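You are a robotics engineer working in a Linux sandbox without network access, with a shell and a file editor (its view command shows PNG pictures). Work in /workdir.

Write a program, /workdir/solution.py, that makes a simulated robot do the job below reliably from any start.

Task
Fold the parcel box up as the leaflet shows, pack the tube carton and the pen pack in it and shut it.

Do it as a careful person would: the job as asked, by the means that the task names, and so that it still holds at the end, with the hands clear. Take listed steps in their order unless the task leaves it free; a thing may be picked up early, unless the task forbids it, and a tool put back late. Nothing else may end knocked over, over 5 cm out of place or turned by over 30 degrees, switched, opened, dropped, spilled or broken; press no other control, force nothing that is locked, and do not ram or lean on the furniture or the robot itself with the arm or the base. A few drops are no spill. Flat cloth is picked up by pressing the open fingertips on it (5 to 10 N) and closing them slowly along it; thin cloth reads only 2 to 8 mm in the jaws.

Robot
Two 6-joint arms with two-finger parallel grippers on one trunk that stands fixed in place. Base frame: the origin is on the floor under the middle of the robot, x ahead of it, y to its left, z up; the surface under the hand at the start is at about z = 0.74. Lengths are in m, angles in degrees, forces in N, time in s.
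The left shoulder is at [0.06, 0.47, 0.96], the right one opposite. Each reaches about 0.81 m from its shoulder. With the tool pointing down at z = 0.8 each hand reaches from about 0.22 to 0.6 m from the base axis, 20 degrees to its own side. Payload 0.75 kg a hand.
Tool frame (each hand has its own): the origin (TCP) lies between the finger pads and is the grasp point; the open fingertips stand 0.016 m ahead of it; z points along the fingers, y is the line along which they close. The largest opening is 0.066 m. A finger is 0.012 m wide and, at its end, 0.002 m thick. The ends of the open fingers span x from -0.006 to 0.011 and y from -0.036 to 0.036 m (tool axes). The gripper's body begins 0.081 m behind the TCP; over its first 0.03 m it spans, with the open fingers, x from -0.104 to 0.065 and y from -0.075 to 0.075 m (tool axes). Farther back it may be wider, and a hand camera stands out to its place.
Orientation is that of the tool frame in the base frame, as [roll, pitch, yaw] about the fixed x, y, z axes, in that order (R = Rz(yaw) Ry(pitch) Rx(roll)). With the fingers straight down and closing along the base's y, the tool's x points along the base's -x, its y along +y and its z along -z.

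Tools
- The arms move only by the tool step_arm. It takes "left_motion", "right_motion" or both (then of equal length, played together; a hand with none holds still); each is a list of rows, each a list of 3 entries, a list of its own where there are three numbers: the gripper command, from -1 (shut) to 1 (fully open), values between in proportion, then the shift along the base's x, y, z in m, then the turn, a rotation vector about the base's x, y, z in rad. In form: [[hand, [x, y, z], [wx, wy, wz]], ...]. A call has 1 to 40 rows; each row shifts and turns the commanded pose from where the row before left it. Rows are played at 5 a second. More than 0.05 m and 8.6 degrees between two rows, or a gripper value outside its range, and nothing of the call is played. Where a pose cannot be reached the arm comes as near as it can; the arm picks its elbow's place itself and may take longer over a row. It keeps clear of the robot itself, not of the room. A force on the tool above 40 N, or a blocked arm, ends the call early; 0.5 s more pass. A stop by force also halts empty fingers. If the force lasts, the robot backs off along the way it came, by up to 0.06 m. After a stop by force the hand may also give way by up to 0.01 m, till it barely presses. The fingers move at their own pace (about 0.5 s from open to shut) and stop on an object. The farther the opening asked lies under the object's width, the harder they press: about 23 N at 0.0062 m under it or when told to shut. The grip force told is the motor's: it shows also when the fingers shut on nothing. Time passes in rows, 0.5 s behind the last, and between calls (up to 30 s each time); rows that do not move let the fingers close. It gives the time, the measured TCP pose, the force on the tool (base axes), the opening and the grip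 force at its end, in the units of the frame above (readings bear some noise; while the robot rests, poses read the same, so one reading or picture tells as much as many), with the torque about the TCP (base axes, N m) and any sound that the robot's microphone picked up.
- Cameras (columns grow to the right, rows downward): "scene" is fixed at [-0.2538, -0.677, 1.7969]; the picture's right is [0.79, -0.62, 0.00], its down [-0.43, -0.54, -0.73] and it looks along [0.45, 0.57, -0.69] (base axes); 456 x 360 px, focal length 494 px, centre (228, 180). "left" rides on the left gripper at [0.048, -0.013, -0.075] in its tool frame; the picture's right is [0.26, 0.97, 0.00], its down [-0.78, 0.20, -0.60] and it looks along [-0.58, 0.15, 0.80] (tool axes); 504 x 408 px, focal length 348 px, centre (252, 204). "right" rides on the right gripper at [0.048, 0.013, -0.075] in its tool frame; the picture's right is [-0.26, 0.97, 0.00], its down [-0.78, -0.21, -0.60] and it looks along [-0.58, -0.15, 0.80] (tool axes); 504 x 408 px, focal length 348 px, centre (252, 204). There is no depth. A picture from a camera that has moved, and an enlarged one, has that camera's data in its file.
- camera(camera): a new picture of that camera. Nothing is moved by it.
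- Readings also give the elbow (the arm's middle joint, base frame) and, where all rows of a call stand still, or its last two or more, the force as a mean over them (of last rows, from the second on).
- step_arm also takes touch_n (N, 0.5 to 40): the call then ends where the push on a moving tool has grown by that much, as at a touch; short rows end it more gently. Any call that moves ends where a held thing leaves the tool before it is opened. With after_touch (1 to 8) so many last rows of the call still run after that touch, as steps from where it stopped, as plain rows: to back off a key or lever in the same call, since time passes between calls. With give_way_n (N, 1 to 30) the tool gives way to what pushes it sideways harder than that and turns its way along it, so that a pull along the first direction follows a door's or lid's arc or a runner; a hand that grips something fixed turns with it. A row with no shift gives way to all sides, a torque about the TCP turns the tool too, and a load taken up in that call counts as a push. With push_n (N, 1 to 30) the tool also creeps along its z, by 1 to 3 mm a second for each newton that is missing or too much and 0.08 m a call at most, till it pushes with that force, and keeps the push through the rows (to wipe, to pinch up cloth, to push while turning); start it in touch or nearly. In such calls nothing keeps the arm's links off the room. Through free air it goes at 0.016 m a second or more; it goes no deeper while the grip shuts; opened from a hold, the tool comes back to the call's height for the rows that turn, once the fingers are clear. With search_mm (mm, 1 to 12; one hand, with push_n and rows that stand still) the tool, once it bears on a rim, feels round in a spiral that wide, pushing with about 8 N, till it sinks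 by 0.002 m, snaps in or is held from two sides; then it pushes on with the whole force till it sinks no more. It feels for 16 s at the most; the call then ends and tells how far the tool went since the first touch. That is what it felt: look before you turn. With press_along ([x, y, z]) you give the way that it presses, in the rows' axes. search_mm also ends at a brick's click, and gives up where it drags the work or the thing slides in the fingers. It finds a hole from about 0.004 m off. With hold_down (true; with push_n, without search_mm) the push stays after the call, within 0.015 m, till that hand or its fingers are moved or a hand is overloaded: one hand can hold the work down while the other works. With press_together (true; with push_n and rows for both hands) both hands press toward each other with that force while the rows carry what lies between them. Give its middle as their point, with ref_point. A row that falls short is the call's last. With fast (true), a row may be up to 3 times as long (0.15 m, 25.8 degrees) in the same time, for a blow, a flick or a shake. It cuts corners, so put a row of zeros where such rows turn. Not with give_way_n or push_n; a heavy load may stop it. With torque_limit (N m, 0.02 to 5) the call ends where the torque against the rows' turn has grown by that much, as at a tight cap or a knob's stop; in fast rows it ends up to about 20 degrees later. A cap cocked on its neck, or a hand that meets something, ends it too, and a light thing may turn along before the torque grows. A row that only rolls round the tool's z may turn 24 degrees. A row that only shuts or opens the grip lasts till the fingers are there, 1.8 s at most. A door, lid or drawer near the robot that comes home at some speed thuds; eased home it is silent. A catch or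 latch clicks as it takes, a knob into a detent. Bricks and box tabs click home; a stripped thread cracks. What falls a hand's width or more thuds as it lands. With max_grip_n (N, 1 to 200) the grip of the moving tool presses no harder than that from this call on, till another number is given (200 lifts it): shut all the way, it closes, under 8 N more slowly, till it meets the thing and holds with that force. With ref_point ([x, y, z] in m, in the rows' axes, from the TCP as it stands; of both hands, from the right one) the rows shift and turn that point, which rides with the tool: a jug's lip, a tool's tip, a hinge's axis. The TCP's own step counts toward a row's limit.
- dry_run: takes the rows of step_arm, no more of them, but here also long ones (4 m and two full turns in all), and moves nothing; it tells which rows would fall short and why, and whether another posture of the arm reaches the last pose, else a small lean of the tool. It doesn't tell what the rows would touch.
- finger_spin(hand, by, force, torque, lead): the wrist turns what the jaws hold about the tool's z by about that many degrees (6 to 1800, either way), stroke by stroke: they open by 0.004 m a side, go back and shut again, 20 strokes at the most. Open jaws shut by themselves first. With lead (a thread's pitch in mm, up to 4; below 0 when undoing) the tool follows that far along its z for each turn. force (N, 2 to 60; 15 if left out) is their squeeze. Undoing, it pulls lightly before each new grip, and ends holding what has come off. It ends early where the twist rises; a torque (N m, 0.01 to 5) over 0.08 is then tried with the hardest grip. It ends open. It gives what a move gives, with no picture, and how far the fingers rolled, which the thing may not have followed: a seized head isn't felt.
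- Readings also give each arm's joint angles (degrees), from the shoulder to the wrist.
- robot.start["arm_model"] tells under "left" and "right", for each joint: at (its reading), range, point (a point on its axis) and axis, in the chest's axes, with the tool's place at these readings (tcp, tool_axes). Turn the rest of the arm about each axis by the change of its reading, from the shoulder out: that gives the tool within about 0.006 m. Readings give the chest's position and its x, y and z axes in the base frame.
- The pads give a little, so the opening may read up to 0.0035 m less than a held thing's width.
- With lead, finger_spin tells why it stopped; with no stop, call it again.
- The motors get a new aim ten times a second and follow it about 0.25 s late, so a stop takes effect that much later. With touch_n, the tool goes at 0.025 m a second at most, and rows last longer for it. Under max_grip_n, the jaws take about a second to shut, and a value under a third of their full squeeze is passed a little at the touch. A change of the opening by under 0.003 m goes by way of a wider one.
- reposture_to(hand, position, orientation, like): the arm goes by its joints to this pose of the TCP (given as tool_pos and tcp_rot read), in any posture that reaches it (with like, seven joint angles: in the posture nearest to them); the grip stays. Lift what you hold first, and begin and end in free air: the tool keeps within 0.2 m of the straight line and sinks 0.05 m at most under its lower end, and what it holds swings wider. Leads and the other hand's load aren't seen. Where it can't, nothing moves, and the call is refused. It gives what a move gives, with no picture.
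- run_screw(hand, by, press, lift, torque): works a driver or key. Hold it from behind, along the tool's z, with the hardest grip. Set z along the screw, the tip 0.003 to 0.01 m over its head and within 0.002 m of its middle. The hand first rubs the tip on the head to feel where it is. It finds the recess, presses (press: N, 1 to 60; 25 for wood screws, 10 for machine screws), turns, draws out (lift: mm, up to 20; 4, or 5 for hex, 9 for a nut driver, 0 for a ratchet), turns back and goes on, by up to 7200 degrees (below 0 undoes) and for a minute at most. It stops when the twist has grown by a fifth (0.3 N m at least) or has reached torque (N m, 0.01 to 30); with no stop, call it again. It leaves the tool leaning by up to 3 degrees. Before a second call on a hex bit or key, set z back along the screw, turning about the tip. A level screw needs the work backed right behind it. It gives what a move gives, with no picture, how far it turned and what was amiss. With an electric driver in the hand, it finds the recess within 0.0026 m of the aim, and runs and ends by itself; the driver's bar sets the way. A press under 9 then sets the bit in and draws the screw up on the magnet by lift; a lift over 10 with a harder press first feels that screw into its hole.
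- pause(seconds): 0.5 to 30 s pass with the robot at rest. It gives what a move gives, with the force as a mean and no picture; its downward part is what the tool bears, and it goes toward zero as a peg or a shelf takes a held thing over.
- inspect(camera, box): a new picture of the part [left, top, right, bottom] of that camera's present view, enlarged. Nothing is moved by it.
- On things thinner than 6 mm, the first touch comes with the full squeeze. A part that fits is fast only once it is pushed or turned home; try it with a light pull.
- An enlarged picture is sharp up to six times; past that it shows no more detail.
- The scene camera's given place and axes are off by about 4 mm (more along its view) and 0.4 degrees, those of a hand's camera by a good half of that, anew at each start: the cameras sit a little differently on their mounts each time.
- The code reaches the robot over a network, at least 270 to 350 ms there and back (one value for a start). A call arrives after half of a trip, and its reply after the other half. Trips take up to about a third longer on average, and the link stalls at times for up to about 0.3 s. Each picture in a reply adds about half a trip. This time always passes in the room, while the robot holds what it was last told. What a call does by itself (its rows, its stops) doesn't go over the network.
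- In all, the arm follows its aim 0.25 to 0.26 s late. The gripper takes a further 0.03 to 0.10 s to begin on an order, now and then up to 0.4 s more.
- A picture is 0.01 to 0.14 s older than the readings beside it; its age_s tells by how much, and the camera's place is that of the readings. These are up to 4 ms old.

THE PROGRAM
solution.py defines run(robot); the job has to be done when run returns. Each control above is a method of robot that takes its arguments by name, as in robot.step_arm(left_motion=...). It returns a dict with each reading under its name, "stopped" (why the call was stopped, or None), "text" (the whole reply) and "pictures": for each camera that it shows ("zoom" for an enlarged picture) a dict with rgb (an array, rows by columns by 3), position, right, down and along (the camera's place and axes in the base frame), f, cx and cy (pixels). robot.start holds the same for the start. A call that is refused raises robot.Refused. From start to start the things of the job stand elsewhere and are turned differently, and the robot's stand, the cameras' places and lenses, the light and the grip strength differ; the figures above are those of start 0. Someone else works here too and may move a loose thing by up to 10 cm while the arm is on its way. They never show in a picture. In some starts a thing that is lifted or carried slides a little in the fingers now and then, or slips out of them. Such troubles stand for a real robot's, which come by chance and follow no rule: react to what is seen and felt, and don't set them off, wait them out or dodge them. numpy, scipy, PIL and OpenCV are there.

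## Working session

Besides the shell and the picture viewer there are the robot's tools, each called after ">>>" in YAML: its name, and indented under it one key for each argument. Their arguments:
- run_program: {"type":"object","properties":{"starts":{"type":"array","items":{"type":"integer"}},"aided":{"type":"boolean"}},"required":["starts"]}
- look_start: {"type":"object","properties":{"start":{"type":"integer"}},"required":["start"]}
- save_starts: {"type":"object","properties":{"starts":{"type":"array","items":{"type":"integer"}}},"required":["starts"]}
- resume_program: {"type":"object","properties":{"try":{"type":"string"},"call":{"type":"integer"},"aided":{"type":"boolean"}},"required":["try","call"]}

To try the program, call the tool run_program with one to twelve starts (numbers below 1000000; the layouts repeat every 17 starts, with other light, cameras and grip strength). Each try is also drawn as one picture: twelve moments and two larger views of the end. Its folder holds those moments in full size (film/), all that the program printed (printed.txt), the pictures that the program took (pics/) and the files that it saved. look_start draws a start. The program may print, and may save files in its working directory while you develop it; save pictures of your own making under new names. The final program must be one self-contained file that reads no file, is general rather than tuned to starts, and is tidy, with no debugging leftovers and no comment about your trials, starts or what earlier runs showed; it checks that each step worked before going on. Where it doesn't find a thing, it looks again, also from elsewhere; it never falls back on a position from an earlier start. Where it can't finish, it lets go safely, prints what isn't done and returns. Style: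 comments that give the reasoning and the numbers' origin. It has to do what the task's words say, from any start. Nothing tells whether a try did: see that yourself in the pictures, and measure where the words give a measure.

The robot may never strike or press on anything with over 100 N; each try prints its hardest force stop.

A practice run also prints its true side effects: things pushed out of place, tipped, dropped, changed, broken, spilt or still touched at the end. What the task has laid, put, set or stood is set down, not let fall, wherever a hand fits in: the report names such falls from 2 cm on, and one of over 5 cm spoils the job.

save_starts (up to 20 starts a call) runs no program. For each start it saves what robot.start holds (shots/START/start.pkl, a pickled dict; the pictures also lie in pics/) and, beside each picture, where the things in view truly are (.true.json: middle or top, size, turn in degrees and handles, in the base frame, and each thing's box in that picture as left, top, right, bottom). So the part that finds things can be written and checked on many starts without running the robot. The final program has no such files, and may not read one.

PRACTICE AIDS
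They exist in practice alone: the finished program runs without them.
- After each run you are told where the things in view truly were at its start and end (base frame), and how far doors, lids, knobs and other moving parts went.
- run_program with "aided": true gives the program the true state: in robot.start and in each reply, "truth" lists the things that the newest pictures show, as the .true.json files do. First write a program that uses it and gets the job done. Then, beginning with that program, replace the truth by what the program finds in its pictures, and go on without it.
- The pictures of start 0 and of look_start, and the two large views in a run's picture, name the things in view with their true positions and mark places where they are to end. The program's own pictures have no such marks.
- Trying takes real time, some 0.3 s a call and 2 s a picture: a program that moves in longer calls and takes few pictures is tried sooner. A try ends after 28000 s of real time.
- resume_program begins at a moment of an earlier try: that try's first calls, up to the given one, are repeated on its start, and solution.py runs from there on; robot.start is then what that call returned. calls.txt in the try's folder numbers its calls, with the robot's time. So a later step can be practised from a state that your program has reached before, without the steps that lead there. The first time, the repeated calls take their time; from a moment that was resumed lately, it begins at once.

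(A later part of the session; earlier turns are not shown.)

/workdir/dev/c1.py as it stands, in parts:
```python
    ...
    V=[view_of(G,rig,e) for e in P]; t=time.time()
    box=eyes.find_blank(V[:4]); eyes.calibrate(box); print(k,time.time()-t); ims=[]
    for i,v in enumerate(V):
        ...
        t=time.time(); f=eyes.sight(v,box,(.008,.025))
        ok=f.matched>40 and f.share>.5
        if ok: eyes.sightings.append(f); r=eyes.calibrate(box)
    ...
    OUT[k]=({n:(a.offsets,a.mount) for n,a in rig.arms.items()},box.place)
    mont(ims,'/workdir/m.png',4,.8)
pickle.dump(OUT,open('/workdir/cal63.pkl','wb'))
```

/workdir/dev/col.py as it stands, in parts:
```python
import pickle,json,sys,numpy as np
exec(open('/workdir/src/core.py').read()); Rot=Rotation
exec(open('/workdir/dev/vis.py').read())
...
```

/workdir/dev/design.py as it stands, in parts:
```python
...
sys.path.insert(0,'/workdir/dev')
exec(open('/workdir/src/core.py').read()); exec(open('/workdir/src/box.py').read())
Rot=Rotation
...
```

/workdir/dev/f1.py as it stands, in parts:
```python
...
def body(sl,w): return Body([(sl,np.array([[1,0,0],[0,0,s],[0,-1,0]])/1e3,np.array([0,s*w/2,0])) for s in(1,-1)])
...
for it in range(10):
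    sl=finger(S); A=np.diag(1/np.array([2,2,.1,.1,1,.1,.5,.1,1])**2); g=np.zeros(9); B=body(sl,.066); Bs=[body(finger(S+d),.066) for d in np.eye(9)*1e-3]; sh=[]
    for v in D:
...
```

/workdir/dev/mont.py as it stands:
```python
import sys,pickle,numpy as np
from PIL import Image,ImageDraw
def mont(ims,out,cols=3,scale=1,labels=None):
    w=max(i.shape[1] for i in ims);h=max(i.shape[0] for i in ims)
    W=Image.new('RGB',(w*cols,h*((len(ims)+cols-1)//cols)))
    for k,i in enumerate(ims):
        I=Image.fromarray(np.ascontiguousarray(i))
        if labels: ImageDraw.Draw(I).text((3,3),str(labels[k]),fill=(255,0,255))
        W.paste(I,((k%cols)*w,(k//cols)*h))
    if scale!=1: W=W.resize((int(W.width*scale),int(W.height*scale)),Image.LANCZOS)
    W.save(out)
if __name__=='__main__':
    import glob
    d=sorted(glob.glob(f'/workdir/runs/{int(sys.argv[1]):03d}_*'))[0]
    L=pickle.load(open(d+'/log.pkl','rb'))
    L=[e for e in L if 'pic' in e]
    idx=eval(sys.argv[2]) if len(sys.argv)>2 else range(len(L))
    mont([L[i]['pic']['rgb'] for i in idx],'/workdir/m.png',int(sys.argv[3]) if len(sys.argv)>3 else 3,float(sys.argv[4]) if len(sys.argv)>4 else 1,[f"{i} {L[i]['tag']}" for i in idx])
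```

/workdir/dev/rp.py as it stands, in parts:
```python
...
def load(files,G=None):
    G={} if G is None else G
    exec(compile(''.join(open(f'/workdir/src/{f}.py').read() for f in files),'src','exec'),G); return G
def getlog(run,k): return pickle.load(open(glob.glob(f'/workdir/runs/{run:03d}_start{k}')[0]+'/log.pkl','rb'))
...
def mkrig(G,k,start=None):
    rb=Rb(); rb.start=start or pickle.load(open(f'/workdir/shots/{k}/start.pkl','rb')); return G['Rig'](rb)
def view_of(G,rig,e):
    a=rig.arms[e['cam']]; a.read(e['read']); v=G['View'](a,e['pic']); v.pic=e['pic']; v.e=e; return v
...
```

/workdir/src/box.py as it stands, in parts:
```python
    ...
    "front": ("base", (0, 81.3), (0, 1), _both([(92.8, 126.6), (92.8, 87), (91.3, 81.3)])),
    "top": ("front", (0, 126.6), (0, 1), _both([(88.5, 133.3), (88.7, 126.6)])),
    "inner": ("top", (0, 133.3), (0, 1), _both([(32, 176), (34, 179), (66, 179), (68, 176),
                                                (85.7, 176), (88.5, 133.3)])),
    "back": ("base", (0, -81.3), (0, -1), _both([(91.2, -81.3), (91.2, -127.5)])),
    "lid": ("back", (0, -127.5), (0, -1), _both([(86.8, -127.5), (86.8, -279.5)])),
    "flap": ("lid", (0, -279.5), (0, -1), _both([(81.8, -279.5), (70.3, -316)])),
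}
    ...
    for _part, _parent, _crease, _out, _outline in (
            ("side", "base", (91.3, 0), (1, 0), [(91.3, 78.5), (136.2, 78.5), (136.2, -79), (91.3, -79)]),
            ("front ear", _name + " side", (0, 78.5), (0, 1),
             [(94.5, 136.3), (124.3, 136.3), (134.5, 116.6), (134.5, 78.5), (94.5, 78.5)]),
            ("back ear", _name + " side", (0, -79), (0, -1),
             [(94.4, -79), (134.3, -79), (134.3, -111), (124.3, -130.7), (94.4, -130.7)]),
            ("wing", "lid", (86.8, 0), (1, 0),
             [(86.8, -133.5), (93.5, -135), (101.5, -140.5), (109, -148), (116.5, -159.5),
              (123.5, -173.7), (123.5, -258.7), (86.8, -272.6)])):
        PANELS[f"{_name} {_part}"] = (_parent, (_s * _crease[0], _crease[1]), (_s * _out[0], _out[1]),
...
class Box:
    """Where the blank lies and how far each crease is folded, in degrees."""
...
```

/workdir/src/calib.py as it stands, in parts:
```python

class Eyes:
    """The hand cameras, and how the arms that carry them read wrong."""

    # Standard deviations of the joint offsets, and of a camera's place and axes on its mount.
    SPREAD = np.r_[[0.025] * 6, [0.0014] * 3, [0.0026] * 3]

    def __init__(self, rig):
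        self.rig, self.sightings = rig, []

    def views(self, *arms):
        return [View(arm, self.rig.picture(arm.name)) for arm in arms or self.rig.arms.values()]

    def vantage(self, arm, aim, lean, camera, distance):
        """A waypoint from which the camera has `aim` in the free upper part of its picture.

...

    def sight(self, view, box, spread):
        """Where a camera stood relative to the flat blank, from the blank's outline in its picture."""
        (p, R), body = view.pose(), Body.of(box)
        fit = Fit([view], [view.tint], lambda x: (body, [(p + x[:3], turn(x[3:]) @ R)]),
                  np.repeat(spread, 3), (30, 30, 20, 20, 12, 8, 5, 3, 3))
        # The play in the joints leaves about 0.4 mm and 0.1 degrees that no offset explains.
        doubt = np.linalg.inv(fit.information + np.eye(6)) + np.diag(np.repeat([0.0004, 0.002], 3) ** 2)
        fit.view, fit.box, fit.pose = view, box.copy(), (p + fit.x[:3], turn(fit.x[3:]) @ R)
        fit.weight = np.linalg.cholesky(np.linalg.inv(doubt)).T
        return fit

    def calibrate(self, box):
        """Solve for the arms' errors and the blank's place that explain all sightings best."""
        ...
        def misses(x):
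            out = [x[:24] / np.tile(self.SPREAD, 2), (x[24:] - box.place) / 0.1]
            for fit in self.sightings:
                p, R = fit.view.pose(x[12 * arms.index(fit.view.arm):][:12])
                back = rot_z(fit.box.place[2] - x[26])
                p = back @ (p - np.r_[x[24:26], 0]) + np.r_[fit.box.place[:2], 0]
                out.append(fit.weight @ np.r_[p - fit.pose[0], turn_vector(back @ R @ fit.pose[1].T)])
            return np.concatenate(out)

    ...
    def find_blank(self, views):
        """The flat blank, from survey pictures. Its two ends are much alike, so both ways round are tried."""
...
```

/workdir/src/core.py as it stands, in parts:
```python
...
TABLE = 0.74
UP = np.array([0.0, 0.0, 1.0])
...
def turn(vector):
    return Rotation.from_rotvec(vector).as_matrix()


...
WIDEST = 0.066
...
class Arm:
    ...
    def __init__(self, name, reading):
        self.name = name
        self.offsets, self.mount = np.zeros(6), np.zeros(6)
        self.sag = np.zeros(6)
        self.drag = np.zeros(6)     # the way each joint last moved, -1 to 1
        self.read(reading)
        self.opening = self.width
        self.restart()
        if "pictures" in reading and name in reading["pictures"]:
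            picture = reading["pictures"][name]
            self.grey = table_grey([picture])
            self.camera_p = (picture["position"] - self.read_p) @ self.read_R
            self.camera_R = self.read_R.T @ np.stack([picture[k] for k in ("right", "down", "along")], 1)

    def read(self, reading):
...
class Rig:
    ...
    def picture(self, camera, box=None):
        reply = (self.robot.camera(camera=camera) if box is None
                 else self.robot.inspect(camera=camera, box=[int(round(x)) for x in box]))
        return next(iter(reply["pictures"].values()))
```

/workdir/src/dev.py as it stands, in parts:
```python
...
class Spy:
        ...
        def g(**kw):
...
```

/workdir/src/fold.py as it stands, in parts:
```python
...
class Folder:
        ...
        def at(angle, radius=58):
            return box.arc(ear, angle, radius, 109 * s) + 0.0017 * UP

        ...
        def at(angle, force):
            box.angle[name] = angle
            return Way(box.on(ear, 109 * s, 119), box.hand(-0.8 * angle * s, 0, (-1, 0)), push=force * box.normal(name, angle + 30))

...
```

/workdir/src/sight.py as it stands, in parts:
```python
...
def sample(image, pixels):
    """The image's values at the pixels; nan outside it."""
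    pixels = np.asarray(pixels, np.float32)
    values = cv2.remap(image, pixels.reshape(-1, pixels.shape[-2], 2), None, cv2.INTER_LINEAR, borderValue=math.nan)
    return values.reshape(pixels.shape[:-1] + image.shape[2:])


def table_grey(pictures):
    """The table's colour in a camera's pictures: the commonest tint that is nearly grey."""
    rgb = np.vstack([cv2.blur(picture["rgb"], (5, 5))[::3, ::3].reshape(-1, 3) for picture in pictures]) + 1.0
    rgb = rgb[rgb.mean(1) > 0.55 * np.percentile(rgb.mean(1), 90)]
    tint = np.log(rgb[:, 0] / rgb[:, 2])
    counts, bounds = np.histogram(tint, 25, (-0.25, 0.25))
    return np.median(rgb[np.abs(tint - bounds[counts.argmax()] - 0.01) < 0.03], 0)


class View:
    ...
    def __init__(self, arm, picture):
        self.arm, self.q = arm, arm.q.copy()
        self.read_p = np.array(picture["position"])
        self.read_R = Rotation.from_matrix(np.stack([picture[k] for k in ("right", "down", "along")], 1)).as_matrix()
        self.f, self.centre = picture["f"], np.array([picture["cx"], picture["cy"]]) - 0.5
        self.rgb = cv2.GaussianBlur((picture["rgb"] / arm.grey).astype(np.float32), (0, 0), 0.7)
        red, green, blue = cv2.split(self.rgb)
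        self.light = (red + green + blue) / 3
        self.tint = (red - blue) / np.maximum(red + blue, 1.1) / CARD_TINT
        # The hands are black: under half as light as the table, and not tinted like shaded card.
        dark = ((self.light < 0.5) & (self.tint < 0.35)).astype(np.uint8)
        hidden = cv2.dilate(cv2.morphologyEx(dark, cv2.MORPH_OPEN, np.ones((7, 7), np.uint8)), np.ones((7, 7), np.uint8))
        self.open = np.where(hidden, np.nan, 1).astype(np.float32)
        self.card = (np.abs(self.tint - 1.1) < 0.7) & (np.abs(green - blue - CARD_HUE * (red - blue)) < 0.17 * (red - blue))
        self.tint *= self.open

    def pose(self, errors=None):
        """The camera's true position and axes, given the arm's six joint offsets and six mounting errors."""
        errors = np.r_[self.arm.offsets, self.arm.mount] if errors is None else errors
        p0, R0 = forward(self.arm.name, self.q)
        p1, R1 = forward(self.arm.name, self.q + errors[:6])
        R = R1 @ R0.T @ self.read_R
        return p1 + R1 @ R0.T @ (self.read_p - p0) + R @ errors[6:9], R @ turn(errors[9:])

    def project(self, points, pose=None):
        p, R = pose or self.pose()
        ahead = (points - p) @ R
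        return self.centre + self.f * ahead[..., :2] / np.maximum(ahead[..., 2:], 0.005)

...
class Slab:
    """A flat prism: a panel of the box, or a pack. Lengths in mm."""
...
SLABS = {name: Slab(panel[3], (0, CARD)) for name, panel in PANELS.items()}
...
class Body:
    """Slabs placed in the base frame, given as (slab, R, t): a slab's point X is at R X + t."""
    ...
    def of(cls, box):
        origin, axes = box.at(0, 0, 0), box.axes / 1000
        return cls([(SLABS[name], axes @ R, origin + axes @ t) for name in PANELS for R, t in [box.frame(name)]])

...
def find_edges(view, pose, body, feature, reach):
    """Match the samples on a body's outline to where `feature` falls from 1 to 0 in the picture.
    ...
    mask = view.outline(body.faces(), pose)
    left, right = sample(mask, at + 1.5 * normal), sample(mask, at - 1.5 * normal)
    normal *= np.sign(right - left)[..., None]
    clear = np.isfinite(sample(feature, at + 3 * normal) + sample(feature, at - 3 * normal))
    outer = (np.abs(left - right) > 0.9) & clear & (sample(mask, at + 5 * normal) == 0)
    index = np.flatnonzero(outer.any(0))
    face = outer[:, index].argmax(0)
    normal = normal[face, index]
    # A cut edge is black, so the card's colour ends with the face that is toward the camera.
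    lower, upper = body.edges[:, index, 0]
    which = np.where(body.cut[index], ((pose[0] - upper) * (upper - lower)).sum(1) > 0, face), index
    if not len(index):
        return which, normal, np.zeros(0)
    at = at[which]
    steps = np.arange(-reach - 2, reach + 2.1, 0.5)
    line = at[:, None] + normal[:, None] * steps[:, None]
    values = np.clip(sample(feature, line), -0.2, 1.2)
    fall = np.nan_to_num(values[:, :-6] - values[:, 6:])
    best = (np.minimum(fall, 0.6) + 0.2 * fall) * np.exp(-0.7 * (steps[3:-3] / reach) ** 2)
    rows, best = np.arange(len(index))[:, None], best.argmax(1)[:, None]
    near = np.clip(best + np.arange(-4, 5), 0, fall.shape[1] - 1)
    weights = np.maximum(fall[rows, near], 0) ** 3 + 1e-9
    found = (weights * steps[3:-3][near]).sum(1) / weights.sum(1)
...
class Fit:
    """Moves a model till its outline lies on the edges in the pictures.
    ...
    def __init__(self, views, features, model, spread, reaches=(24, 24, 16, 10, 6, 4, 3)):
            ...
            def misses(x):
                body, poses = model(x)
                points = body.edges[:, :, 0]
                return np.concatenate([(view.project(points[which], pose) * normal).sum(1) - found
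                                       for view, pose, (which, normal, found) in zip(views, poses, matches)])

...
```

View /workdir/m.png

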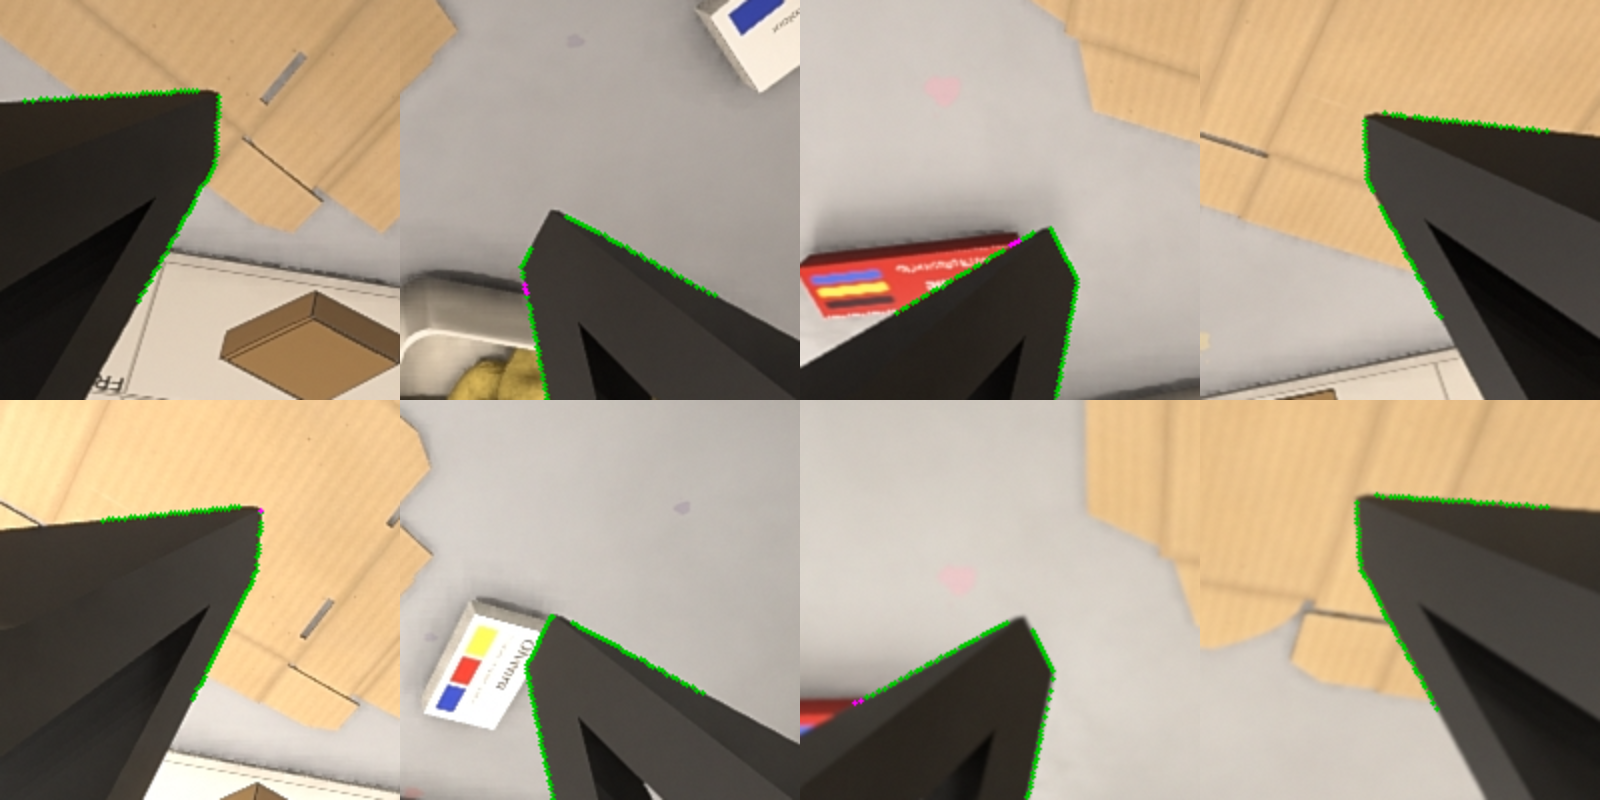

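```bash
cd /workdir/dev; sed -i 's/np.array(\[2,2,.1,.1,1,.1,.5,.1,1\])/np.array([2,2,.1,.1,1,.1,.001,.1,.001])/' f1.py; python3 f1.py | tail -3
cd ..; python3 - <<'E'
s=open('src/calib.py').read()
s=s.replace('''class Eyes:''','''# The last 22 mm of a finger as the hand cameras show it: its outline in the tool's x and -z,
# and how far its inner and its outer face lie from the pad's plane there, in mm.
FINGER = Slab([(-1.4, -16), (8.5, -16), (14.2, 14), (-11.9, 14)], ([0, 0, 2.7, 2.7], [1.1, 1.1, 15.8, 15.8]), 0.7)
FINGER.edges = FINGER.edges[:, FINGER.edges[0, :, 0, 1] < 6]
FINGER.cut = FINGER.cut[:FINGER.edges.shape[1]]
OPEN_FINGERS = Body([(FINGER, np.array([[1, 0, 0], [0, 0, s], [0, -1, 0]]) / 1000, np.array([0, s * WIDEST / 2, 0])) for s in (1, -1)])


class Eyes:''')
s=s.replace('''    # Standard deviations of the joint offsets, and of a camera's place and axes on its mount.
    SPREAD = np.r_[[0.025] * 6, [0.0014] * 3, [0.0026] * 3]

''','')
s=s.replace("self.rig, self.sightings = rig, []","self.rig, self.sightings, self.mounts = rig, [], {}")
s=s.replace('''    def sight(''','''    def check_mount(self, arm, views):
        """How the camera sits on its mount, from where the open fingers are in its pictures."""
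        views = [view for view in views if view.arm is arm]
        spread = np.array([0.0015, 0.0015, 0.0027] + [0.0026] * 3)

        def model(x):
            return OPEN_FINGERS, [(arm.camera_p + arm.camera_R @ x[:3], arm.camera_R @ turn(x[3:]))] * len(views)

        fit = Fit(views, [(0.9 - view.light) / 0.55 for view in views], model, spread, (20, 20, 14, 10, 5, 3))
        # The finger's shape is good to 0.3 mm, however many pictures show it.
        doubt = np.linalg.inv(fit.information + np.diag(spread ** -2)) + np.diag([0.0003 ** 2] * 3 + [0] * 3)
        self.mounts[arm] = fit.x, np.linalg.cholesky(np.linalg.inv(doubt)).T
        arm.mount = fit.x
        print(arm.name, 'mount', fit.x * 1e3, fit.share)

    def sight(''')
s=s.replace('''            out = [x[:24] / np.tile(self.SPREAD, 2), (x[24:] - box.place) / 0.1]
''','''            out = [(x[24:] - box.place) / 0.1]
            for arm, errors in zip(arms, x[:24].reshape(2, 12)):
                mount, weight = self.mounts[arm]
                out += [errors[:6] / OFFSET_SPREAD, weight @ (errors[6:] - mount)]
''')
s=s.replace("\n\nclass Eyes:","\nOFFSET_SPREAD = np.radians([0.8, 0.5, 0.5, 1.5, 1.5, 3])     # how far the joints read wrong\n\n\nclass Eyes:").replace("-1)])\n\nOFF","-1)])\nOFF")
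open('src/calib.py','w').write(s)
s=open('src/core.py').read()
s=s.replace('self.camera_R = self.read_R.T @ np.stack([picture[k] for k in ("right", "down", "along")], 1)','self.camera_R = self.read_R.T @ camera_axes(picture)')
open('src/core.py','w').write(s)
s=open('src/sight.py').read()
s=s.replace('''        self.read_p = np.array(picture["position"])
        self.read_R = Rotation.from_matrix(np.stack([picture[k] for k in ("right", "down", "along")], 1)).as_matrix()
''','''        self.read_p, self.read_R = np.array(picture["position"]), camera_axes(picture)
''').replace("def table_grey",'''def camera_axes(picture):
    return Rotation.from_matrix(np.stack([picture[k] for k in ("right", "down", "along")], 1)).as_matrix()


def table_grey''')
open('src/sight.py','w').write(s)
s=open('dev/c1.py').read()
s=s.replace("    box=eyes.find","    for a in rig.arms.values(): eyes.check_mount(a,V[:4])\n    box=eyes.find").replace("f.matched>40","f.matched>25")
open('dev/c1.py','w').write(s)
E
cd dev; python3 c1.py 1 4 10 13 15 16 | grep -v "^\[("
```

```text
[-1.55  8.15  0.35  0.2   2.45  0.45 -0.    0.1  16.  ] share [0.94 0.98] mean [ 0.13  0.17 -0.21  0.02 -0.09  0.3 ] sd [1.43 1.41 2.62 0.22 0.27 1.34]
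[-1.58  8.09  0.36  0.2   2.58  0.44 -0.    0.1  16.  ] share [0.95 0.98] mean [ 0.11  0.17 -0.31  0.02 -0.09  0.31] sd [1.47 1.41 2.72 0.22 0.27 1.33]
[0.34 0.35 0.01 0.01 0.34 0.02 0.   0.   0.  ] [0.28 0.25 0.28 2.52 2.54 1.7 ] 148
left mount [ 1.1   0.95 -1.11 -0.27  0.4  -1.97] 0.9968354430379747
right mount [ 0.06 -1.54 -2.82  0.64 -0.19  1.96] 0.990506329113924
1 1.8789043426513672
res [1.41 1.61 1.32 1.01 1.63 1.46 1.48 1.63 1.35 1.9  1.72 2.31 2.13 1.34 2.02 1.8  0.74 1.03 1.26] 1.582107013871245
place err [-0.41 -1.13  0.5 ]
[-0.62 -0.01  0.2   1.3  -0.45  0.55] [0.17 1.31 0.13] [ 0.07 -0.11 -0.17]
[ 0.45 -0.3   0.42 -0.34 -0.98  0.19] [ 0.08 -1.3  -0.98] [ 0.16 -0.08  0.08]
left mount [ 1.71  0.09  3.49 -0.43  0.4   0.83] 1.0
right mount [-1.64 -1.25 -0.58  0.38 -0.81  0.19] 0.99
4 1.5606951713562012
res [1.15 1.31 0.72 1.3  1.38 1.11 1.87 0.73 1.71 1.37 1.46 1.55 1.7  1.47 1.78 1.03 0.68 0.89 1.3 ] 1.3381852328977915
place err [-1.04 -2.03  0.02]
[-0.22  0.04 -0.03 -0.47 -0.49  2.67] [1.41 0.06 3.86] [0.05 0.07 0.06]
[-0.65  0.02 -0.03  1.67  0.32  0.07] [-1.18 -1.48 -0.11] [ 0.17 -0.39 -0.09]
left mount [ 0.19  0.07 -4.    0.38  0.62 -3.61] 1.0
right mount [ 2.35  1.8   1.28 -0.67  0.81 -1.33] 0.9903225806451613
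10 1.6233599185943604
res [1.13 1.14 0.71 0.68 0.68 1.16 0.68 1.19 1.17 1.9  1.48 1.78 0.95 2.1  0.82 1.29 1.26 1.4 ] 1.2626177901092777
place err [-4.51 -1.43 -0.35]
[-0.26 -0.18  0.11 -0.7   0.15 -0.39] [-0.17 -0.05 -3.75] [ 0.11  0.19 -0.16]
[ 0.53 -0.11  0.36 -1.51  0.44  1.43] [2.91 2.02 1.73] [ 0.29 -0.09 -0.12]
left mount [ 1.39  1.67 -0.76 -0.6   0.64 -0.96] 0.996551724137931
right mount [ 0.99 -0.   -1.71 -0.17  0.5  -0.17] 1.0
13 1.7800564765930176
res [1.09 1.19 1.18 0.88 1.28 0.93 1.16 0.82 0.73 1.43 2.15 1.74 2.09 0.88 1.83 1.45 0.82 0.88 1.69] 1.3459835922113998
place err [ 1.01 -2.83  0.03]
[-0.02 -0.18  0.24 -1.28 -1.35  0.59] [ 0.73  1.84 -0.19] [-0.02 -0.04 -0.11]
[-0.51 -0.15  0.07  1.22  0.1   4.46] [ 0.78 -0.01 -0.19] [ 0.02 -0.03 -0.03]
left mount [ 0.29 -1.2  -2.32  0.52  0.36 -1.14] 1.0
right mount [-1.46 -0.05 -2.74 -0.05 -0.55 -1.34] 0.9829931972789115
15 1.650449275970459
res [0.67 1.46 1.05 1.07 0.98 1.15 0.69 1.02 1.61 1.85 1.92 2.23 1.26 1.5  1.04 1.5  0.99 0.86] 1.337132118894946
place err [2.56 1.17 0.21]
[-0.74 -0.01 -0.17  1.07 -1.71  2.1 ] [ 0.33 -1.25 -1.65] [ 0.16  0.14 -0.01]
[-0.97 -0.47  0.66  2.82 -1.43  4.78] [-0.64 -0.   -2.29] [ 0.13 -0.17 -0.11]
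left mount [ 0.03  3.09  4.04 -0.62 -0.1   0.82] 1.0
right mount [-0.61  2.42 -1.98 -0.36 -0.84  2.84] 0.9967532467532467
16 1.5909934043884277
res [0.92 1.11 1.4  1.07 1.37 1.61 1.09 1.12 0.7  1.48 1.07 1.81 1.14 0.69 0.65 0.77 0.99 1.03 0.83] 1.139140172029532
place err [-1.52  1.92  0.35]
[-0.13 -0.1   0.23  0.63  0.42  0.84] [-0.07  3.12  4.44] [0.22 0.01 0.06]
[ 1.19 -0.18  0.14 -1.5  -1.01 -4.08] [-0.58  2.17 -1.85] [ 0.04 -0.01  0.17]
```

```bash
cd /workdir/dev; cat > c2.py <<'E'
from rp import *
G=load(['core','box','sight','calib','fold','dev']); globals().update({k:v for k,v in G.items() if k[0]!='_' and k not in('load',)})
np.set_printoptions(precision=2,suppress=True,linewidth=200)
G['print']=lambda *a:None
flat=Body.of(Box(0,0,np.pi/2)); E=(flat.edges[1]-[0,0,TABLE])*1e3
seg=[];names=[]
for n,sl in SLABS.items():
    C=sl.corners[0,:,:2]
    for p in sl.edges[0,:,0,:2]:
        i=np.argmin([np.linalg.norm(p-a)+np.linalg.norm(p-b)-np.linalg.norm(a-b) for a,b in zip(C,np.roll(C,-1,0))])
        a,b=C[i],C[(i+1)%len(C)]; key=tuple(sorted([(abs(a[0]),a[1]),(abs(b[0]),b[1])]))
        if key not in names: names.append(key)
        seg.append(names.index(key))
seg=np.array(seg); NS=len(names); NG=NS+5
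H=np.zeros((NG,NG)); g=np.zeros(NG); cnt=np.zeros(NS); keep=[]
for k in (1,4,10,13,15,16):
    L=getlog(63,k); rig=mkrig(G,k); eyes=Eyes(rig); V=[view_of(G,rig,e) for e in L if 'pic' in e]; arms=list(rig.arms.values())
    for a in arms: eyes.check_mount(a,V[:4])
    box=eyes.find_blank(V[:4]); eyes.calibrate(box)
    for v in V[4:]:
        f=eyes.sight(v,box,(.008,.025))
        if f.matched>25 and f.share>.5: eyes.sightings.append(f); eyes.calibrate(box)
    x0=np.concatenate([np.r_[a.offsets,a.mount] for a in arms]+[box.place]); n=27+6*len(eyes.sightings)
    rows=[];rhs=[]
    for j,f in enumerate(eyes.sightings):
        v=f.view; f=eyes.sight(v,box,(.003,.01)); B=Body.of(box); w,nr,fo=find_edges(v,f.pose,B,v.tint,3); o=12*arms.index(v.arm)
        def m(x,s):
            p,R=v.pose(x[o:o+12]); P=Body.of(Box(*x[24:])).edges[:,:,0][w]
            return (v.project(P,(p+s[:3],turn(s[3:])@R))*nr).sum(1)-fo
        s0=f.x; r=m(x0,s0); ok=abs(r)<1.5
        J=np.zeros((len(r),NG+n))
        for i in list(range(o,o+12))+[24,25,26]: J[:,NG+i]=(m(x0+np.eye(27)[i]*1e-6,s0)-r)/1e-6
        for i in range(6): J[:,NG+27+6*j+i]=(m(x0,s0+np.eye(6)[i]*1e-6)-r)/1e-6
        P=B.edges[:,:,0][w]; T=B.edges[:,:,1][w]-P; N=np.cross(T,UP); q=v.project(P,f.pose); d=((v.project(P+N,f.pose)-q)*nr).sum(1)
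        J[np.arange(len(r)),seg[w[1]]]=abs(d); np.add.at(cnt,seg[w[1]][ok],1)
        J[:,NS]=1; c=(q-v.centre); J[:,NS+1]=(c*nr).sum(1)*(c**2).sum(1)/348**2*.01; J[:,NS+2]=(c*nr).sum(1)*.01
        dz=((v.project(P+UP*1e-3,f.pose)-q)*nr).sum(1); J[:,NS+3]=dz; J[:,NS+4]=np.minimum(dz,0)
        rows.append(J[ok]/1.2); rhs.append(r[ok]/1.2)
        Pj=np.zeros((6,NG+n)); W=1/np.repeat([.0004,.002],3); Pj[:,NG+27+6*j:NG+33+6*j]=np.diag(W); rows.append(Pj); rhs.append(W*s0)
    for i,a in enumerate(arms):
        Pj=np.zeros((12,NG+n)); Pj[:6,NG+12*i:NG+12*i+6]=np.diag(1/OFFSET_SPREAD); mt,W=eyes.mounts[a]; Pj[6:,NG+12*i+6:NG+12*i+12]=W
        rows.append(Pj); rhs.append(np.r_[a.offsets/OFFSET_SPREAD,W@(a.mount-mt)])
    J=np.vstack(rows); r=np.concatenate(rhs); A=J.T@J; b=J.T@r; Ai=np.linalg.inv(A[NG:,NG:]+1e-3*np.eye(n))
    H+=A[:NG,:NG]-A[:NG,NG:]@Ai@A[NG:,:NG]; g+=b[:NG]-A[:NG,NG:]@Ai@b[NG:]; keep.append((A,b,Ai,x0))
pickle.dump((H,g,names,cnt,keep),open('/tmp/c2.pkl','wb'))
for tag,sp in(('all',[1,1,1,1,1]),('no f',[1,1e-3,1e-3,1,1]),('no f,z',[1,1e-3,1e-3,1e-3,1])):
    Pm=np.diag(1/np.r_[[1.]*NS,sp]**2); x=-np.linalg.solve(H+Pm,g); sd=np.sqrt(np.diag(np.linalg.inv(H+Pm)))
    print(tag,'px,k1,f,z,strip',x[NS:],sd[NS:],'gain',-g@x)
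for i in range(NS):
    if cnt[i]>20: print(np.array(names[i]).ravel(),int(cnt[i]),round(x[i],2),round(sd[i],2))
for A,b,Ai,x0 in keep:
    d=-Ai@(b[NG:]+A[NG:,:NG]@x); y=x0+d[:27]; print(np.degrees(y[:6]),y[6:9]*1e3,np.degrees(y[12:18]),y[18:21]*1e3,y[24:26]*1e3,'slack',d[27:].reshape(-1,6).std(0)*1e3)
E
time python3 c2.py
```

```text
all px,k1,f,z,strip [ 0.19  0.06 -0.14  0.61 -1.4 ] [0.09 0.1  0.08 0.28 0.13] gain 674.8291579462118
no f px,k1,f,z,strip [ 0.1   0.   -0.    0.62 -1.45] [0.08 0.   0.   0.28 0.13] gain 671.4865889665203
no f,z px,k1,f,z,strip [ 0.08  0.   -0.    0.   -1.41] [0.07 0.   0.   0.   0.13] gain 666.5746632487094
[ 92.8 126.6  92.8 126.6] 51 1.11 0.33
[ 88.5 133.3  88.7 126.6] 38 0.19 0.16
[ 34. 179.  66. 179.] 599 0.42 0.29
[ 68.  176.   85.7 176. ] 285 0.44 0.29
[ 85.7 176.   88.5 133.3] 789 0.22 0.09
[ 32. 176.  32. 176.] 701 0.48 0.29
[  86.8 -279.5   86.8 -127.5] 86 0.91 0.16
[  86.8 -279.5   86.8 -279.5] 85 1.55 0.33
[  70.3 -316.    81.8 -279.5] 566 0.75 0.13
[  70.3 -316.    70.3 -316. ] 1236 1.09 0.3
[136.2 -79.  136.2  78.5] 2792 0.34 0.1
[ 94.5 136.3 124.3 136.3] 627 0.62 0.28
[124.3 136.3 134.5 116.6] 384 0.45 0.17
[134.5  78.5 134.5 116.6] 692 0.14 0.11
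[ 94.5  78.5  94.5 136.3] 51 -0.15 0.13
[ 134.3 -111.   134.3  -79. ] 486 0.38 0.11
[ 124.3 -130.7  134.3 -111. ] 352 0.46 0.18
[  94.4 -130.7  124.3 -130.7] 262 0.46 0.3
[  93.5 -135.   101.5 -140.5] 30 0.56 0.3
[ 101.5 -140.5  109.  -148. ] 89 0.3 0.23
[ 109.  -148.   116.5 -159.5] 143 0.13 0.19
[ 116.5 -159.5  123.5 -173.7] 265 0.18 0.16
[ 123.5 -258.7  123.5 -173.7] 1551 0.57 0.1
[  86.8 -272.6  123.5 -258.7] 668 1.1 0.29
[-0.38  0.19 -0.1   1.34 -0.43  0.74] [ 0.62  1.1  -0.64] [ 0.24 -0.03  0.02 -0.4  -0.89  0.03] [-0.16 -1.13 -2.07] [426.53  26.18] slack [0.41 0.41 0.3  0.97 1.15 1.02]
[ 0.08  0.33 -0.44 -0.45 -0.37  2.96] [ 1.58 -0.32  3.34] [-0.9   0.15 -0.21  1.61  0.31 -0.17] [-1.49 -1.77 -0.64] [371.57  94.66] slack [0.38 0.45 0.36 1.06 1.3  0.98]
[ 0.13  0.03 -0.15 -0.66  0.2  -0.05] [ 0.2  -0.57 -4.32] [ 0.21 -0.05  0.23 -1.58  0.41  1.1 ] [2.69 1.65 1.2 ] [287.19 128.02] slack [0.41 0.49 0.34 0.75 1.04 1.01]
[ 0.24  0.01 -0.05 -1.27 -1.29  0.78] [ 0.93  1.58 -0.67] [-0.73  0.04 -0.19  1.17  0.14  4.25] [ 0.29  0.09 -1.14] [418.41  90.44] slack [0.41 0.49 0.28 0.91 1.05 0.88]
[-0.54  0.21 -0.44  1.14 -1.68  2.29] [ 0.64 -1.31 -2.47] [-1.28 -0.28  0.37  2.81 -1.35  4.56] [-0.56 -0.18 -2.86] [414.97 -76.74] slack [0.41 0.51 0.34 1.02 1.3  1.09]
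[ 0.1   0.07 -0.1   0.68  0.52  1.05] [0.12 2.98 3.79] [ 0.94  0.02 -0.15 -1.53 -0.93 -4.29] [-0.75  1.7  -2.43] [444.93 -92.37] slack [0.37 0.55 0.28 1.   1.06 0.67]
real	0m32.106s
user	0m32.817s
sys	0m0.562s
```

```bash
cd /workdir; python3 - <<'E'
s=open('src/sight.py').read()
s=s.replace('''    # A cut edge is black, so the card's colour ends with the face that is toward the camera.
    lower, upper = body.edges[:, index, 0]
    which = np.where(body.cut[index], ((pose[0] - upper) * (upper - lower)).sum(1) > 0, face), index
    if not len(index):
        return which, normal, np.zeros(0)
    at = at[which]
''','''    # Where a dark cut edge is in sight, the card's colour ends halfway across it.
    lower, upper = body.edges[:, index, 0]
    which = np.array([face, np.where(body.cut[index], ((pose[0] - upper) * (upper - lower)).sum(1) > 0, face)]), index
    if not len(index):
        return which, normal, np.zeros(0)
    at = at[which].mean(0)
''').replace("view.project(points[which], pose)","view.project(points[which].mean(0), pose)")
open('src/sight.py','w').write(s)
s=open('dev/rp.py').read().replace("[:,:,0][w]","[:,:,0][w].mean(0)"); open('dev/rp.py','w').write(s)
s=open('src/box.py').read()
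for a,b in (("[(32, 176), (34, 179), (66, 179), (68, 176),","[(32, 176.5), (34, 179.4), (66, 179.4), (68, 176.5),"),("(85.7, 176), (88.5, 133.3)","(86, 176.5), (88.7, 133.3)"),("[(88.5, 133.3), (88.7, 126.6)]","[(88.7, 133.3), (88.7, 126.6)]"),
 ("[(81.8, -279.5), (70.3, -316)]","[(82.7, -279.5), (70.8, -317.1)]"),("(136.2, 78.5), (136.2, -79)","(136.6, 78.5), (136.6, -79)"),
 ("[(94.5, 136.3), (124.3, 136.3), (134.5, 116.6), (134.5, 78.5)","[(94.5, 136.9), (124.5, 136.9), (134.7, 117), (134.7, 78.5)"),
 ("(134.3, -79), (134.3, -111), (124.3, -130.7), (94.4, -130.7)","(134.7, -79), (134.7, -111.2), (124.6, -131.2), (94.4, -131.2)"),
 ("(123.5, -173.7), (123.5, -258.7), (86.8, -272.6)","(124.1, -174.5), (124.1, -259.7), (86.8, -273.8)")):
    assert a in s,a; s=s.replace(a,b)
open('src/box.py','w').write(s)
s=open('src/calib.py').read()
s=s.replace("[(-1.4, -16), (8.5, -16), (14.2, 14), (-11.9, 14)], ([0, 0, 2.7, 2.7], [1.1, 1.1, 15.8, 15.8])","[(-1.55, -16), (8.15, -16), (14.15, 14), (-12.1, 14)], ([0, 0, 3, 3], [2.45, 2.45, 15.9, 15.9])")
open('src/calib.py','w').write(s)
s=open('dev/c1.py').read()
s=s.replace("    mont(ims,'/workdir/m.png',4,.8)\n","""    gx,gy=np.meshgrid(np.arange(.8,.05,-.002),np.arange(.7,-.7,-.002),indexing='ij'); Pw=np.stack([gx,gy,gx*0+TABLE],-1); acc=np.zeros(gx.shape+(3,)); wt=np.zeros(gx.shape)
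    for v in V[:4]:
        q=v.project(Pw); c=sample(v.rgb,q); o=np.nan_to_num(sample(v.open,q))+1e-3*np.isfinite(c[...,0]); acc+=np.nan_to_num(c)*o[...,None]; wt+=o
    MO.append(np.clip(acc/(wt[...,None]+1e-9)*160,0,255).astype(np.uint8))
mont(MO,'/workdir/m.png',2)
""").replace("OUT={}","OUT={}; MO=[]")
open('dev/c1.py','w').write(s)
E
cd dev; python3 c1.py 1 4 10 13 15 16 | grep -v "^\[(" | cut -c1-150 | grep -v mount; cd ..; python3 - <<'E'
import json,glob
for k in range(17):
    T={}
    for kk in (k,k+17,k+34):
      for f in glob.glob(f'shots/{kk}/pics/*.true.json'):
        for t in json.load(open(f))['things']:
            if 'parcel box ' not in t['name'] or 'leaflet' in t['name']: T[t['name']+(str(t['centre'][1]>0) if 'basket' in t['name'] else '')]=t
    print(k,*[f"{n[-12:]}{t['centre'][:2]}{t.get('yaw'):.0f}" for n,t in sorted(T.items()) if 'shirt' not in n and 'centre' in t and 'yaw' in t])
print([(n,t.get('size'),t.get('tilt'),t.get('foot_top_z')) for n,t in T.items()])
E
```

```text
1 1.7863259315490723
res [0.88 0.99 1.08 0.91 0.94 1.39 1.23 1.35 1.01 1.03 1.11 1.3  1.32 1.34 1.52 1.33 0.81 0.83 1.05] 1.146208945465189
place err [ 1.57 -0.75  0.51]
[-0.42  0.15 -0.01  1.32 -0.43  0.69] [ 0.55  1.19 -0.72] [ 0.   -0.17 -0.16]
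[ 0.3  -0.05  0.09 -0.39 -0.89  0.09] [-0.05 -1.19 -2.19] [ 0.13 -0.07  0.04]
4 1.6029000282287598
res [0.78 0.74 0.7  0.98 1.09 0.71 1.11 0.69 1.15 0.69 0.3  1.09 0.76 0.42 1.08 0.61 0.71 0.78 0.92] 0.837680841635341
place err [ 1.07 -1.41 -0.01]
[ 0.04  0.28 -0.36 -0.45 -0.39  2.88] [ 1.56 -0.15  3.33] [-0.03  0.07  0.09]
[-0.87  0.14 -0.17  1.62  0.31 -0.11] [-1.5  -1.64 -0.61] [ 0.12 -0.33 -0.12]
10 1.5105347633361816
res [0.72 0.98 0.52 0.69 0.56 0.88 0.35 1.26 1.03 0.61 0.92 0.51 0.72 0.95 1.1  0.42 1.19 0.92] 0.8381922618311451
place err [-2.34 -1.16 -0.33]
[ 0.06 -0.01 -0.1  -0.67  0.18 -0.16] [ 0.08 -0.37 -4.18] [ 0.04  0.16 -0.14]
[ 0.23 -0.01  0.23 -1.59  0.41  1.15] [2.64 1.79 1.24] [ 0.21 -0.04 -0.16]
13 1.5186219215393066
res [0.73 0.72 0.86 0.45 0.79 0.71 0.71 0.66 0.7  0.46 0.78 0.62 1.14 0.31 1.36 0.78 0.68 0.9  1.54] 0.8345154494943979
place err [ 2.89 -2.63  0.03]
[ 0.19 -0.02  0.   -1.27 -1.31  0.72] [ 1.    1.66 -0.69] [-0.09 -0.08 -0.08]
[-0.7   0.03 -0.14  1.18  0.14  4.33] [ 0.51  0.11 -1.29] [-0.01  0.01 -0.06]
15 1.5975022315979004
res [0.64 0.63 0.5  0.8  0.52 0.92 0.64 0.98 0.61 0.76 0.5  1.05 0.67 1.04 1.06 1.22 1.11 0.79] 0.833714349232356
place err [4.58 0.36 0.19]
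[-0.57  0.17 -0.38  1.13 -1.7   2.22] [ 0.61 -1.28 -2.39] [0.12 0.08 0.01]
[-1.23 -0.28  0.38  2.81 -1.34  4.63] [-0.85 -0.14 -2.81] [ 0.06 -0.13 -0.14]
16 1.6693639755249023
res [0.7  0.42 0.88 0.44 0.52 0.61 1.34 0.7  0.89 0.78 0.86 0.57 0.5  0.3  0.5  0.74 1.19 0.59 0.56] 0.7355831522899772
place err [0.96 1.75 0.33]
[ 0.1   0.03 -0.03  0.67  0.47  1.02] [0.03 3.04 3.9 ] [ 0.18 -0.    0.09]
[ 0.98  0.01 -0.16 -1.54 -0.94 -4.21] [-0.67  1.9  -2.27] [-0.03  0.01  0.15]
0 parcel box[0.346, 0.224]-174 pen pack[0.402, -0.307]-64 tube carton[0.379, 0.504]63
1 parcel box[0.424, 0.027]172 pen pack[0.441, -0.358]44 tube carton[0.349, 0.321]-64
2 parcel box[0.446, 0.064]171 pen pack[0.369, -0.331]126 tube carton[0.328, 0.384]-169
3 parcel box[0.365, 0.232]174 pen pack[0.37, -0.177]34 tube carton[0.404, 0.493]114
4 parcel box[0.369, 0.096]147 pen pack[0.405, -0.34]-98 tube carton[0.336, 0.452]-32
5 parcel box[0.44, 0.086]158 pen pack[0.48, -0.405]-101 tube carton[0.494, 0.344]-1
6 parcel box[0.431, 0.041]158 pen pack[0.467, -0.343]-60 tube carton[0.367, 0.386]37
7 parcel box[0.325, 0.047]-158 pen pack[0.425, -0.402]73 tube carton[0.34, 0.37]-16
8 parcel box[0.444, 0.202]162 pen pack[0.39, -0.206]81 tube carton[0.501, 0.484]7
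9 parcel box[0.454, 0.127]170 pen pack[0.544, -0.262]-7 tube carton[0.544, 0.401]-158
10 parcel box[0.289, 0.129]178  box leaflet[0.669, 0.126]-90 pen pack[0.376, -0.247]85 tube carton[0.357, 0.44]-118 g basketTrue[0.645, 0.47]-90
11 parcel box[0.365, 0.142]148 pen pack[0.394, -0.266]-24 tube carton[0.39, 0.402]-131
12 parcel box[0.403, 0.109]148 pen pack[0.338, -0.331]-57 tube carton[0.506, 0.403]-112
13 parcel box[0.415, 0.093]170 pen pack[0.489, -0.32]-141 tube carton[0.453, 0.344]-149
14 parcel box[0.446, 0.071]173 pen pack[0.358, -0.326]150 tube carton[0.449, 0.378]-24
15 parcel box[0.41, -0.077]30 pen pack[0.338, -0.344]-99 tube carton[0.329, 0.355]-30
16 parcel box[0.444, -0.094]-6 pen pack[0.421, -0.434]-175 tube carton[0.354, 0.364]-139
[('parcel box', [0.183, 0.163, 0.003], 0, [0.74, 0.743]), ('tube carton', [0.085, 0.055, 0.019], 0, [0.74, 0.759]), ('pen pack', [0.142, 0.04, 0.018], 0, [0.74, 0.758])]
```

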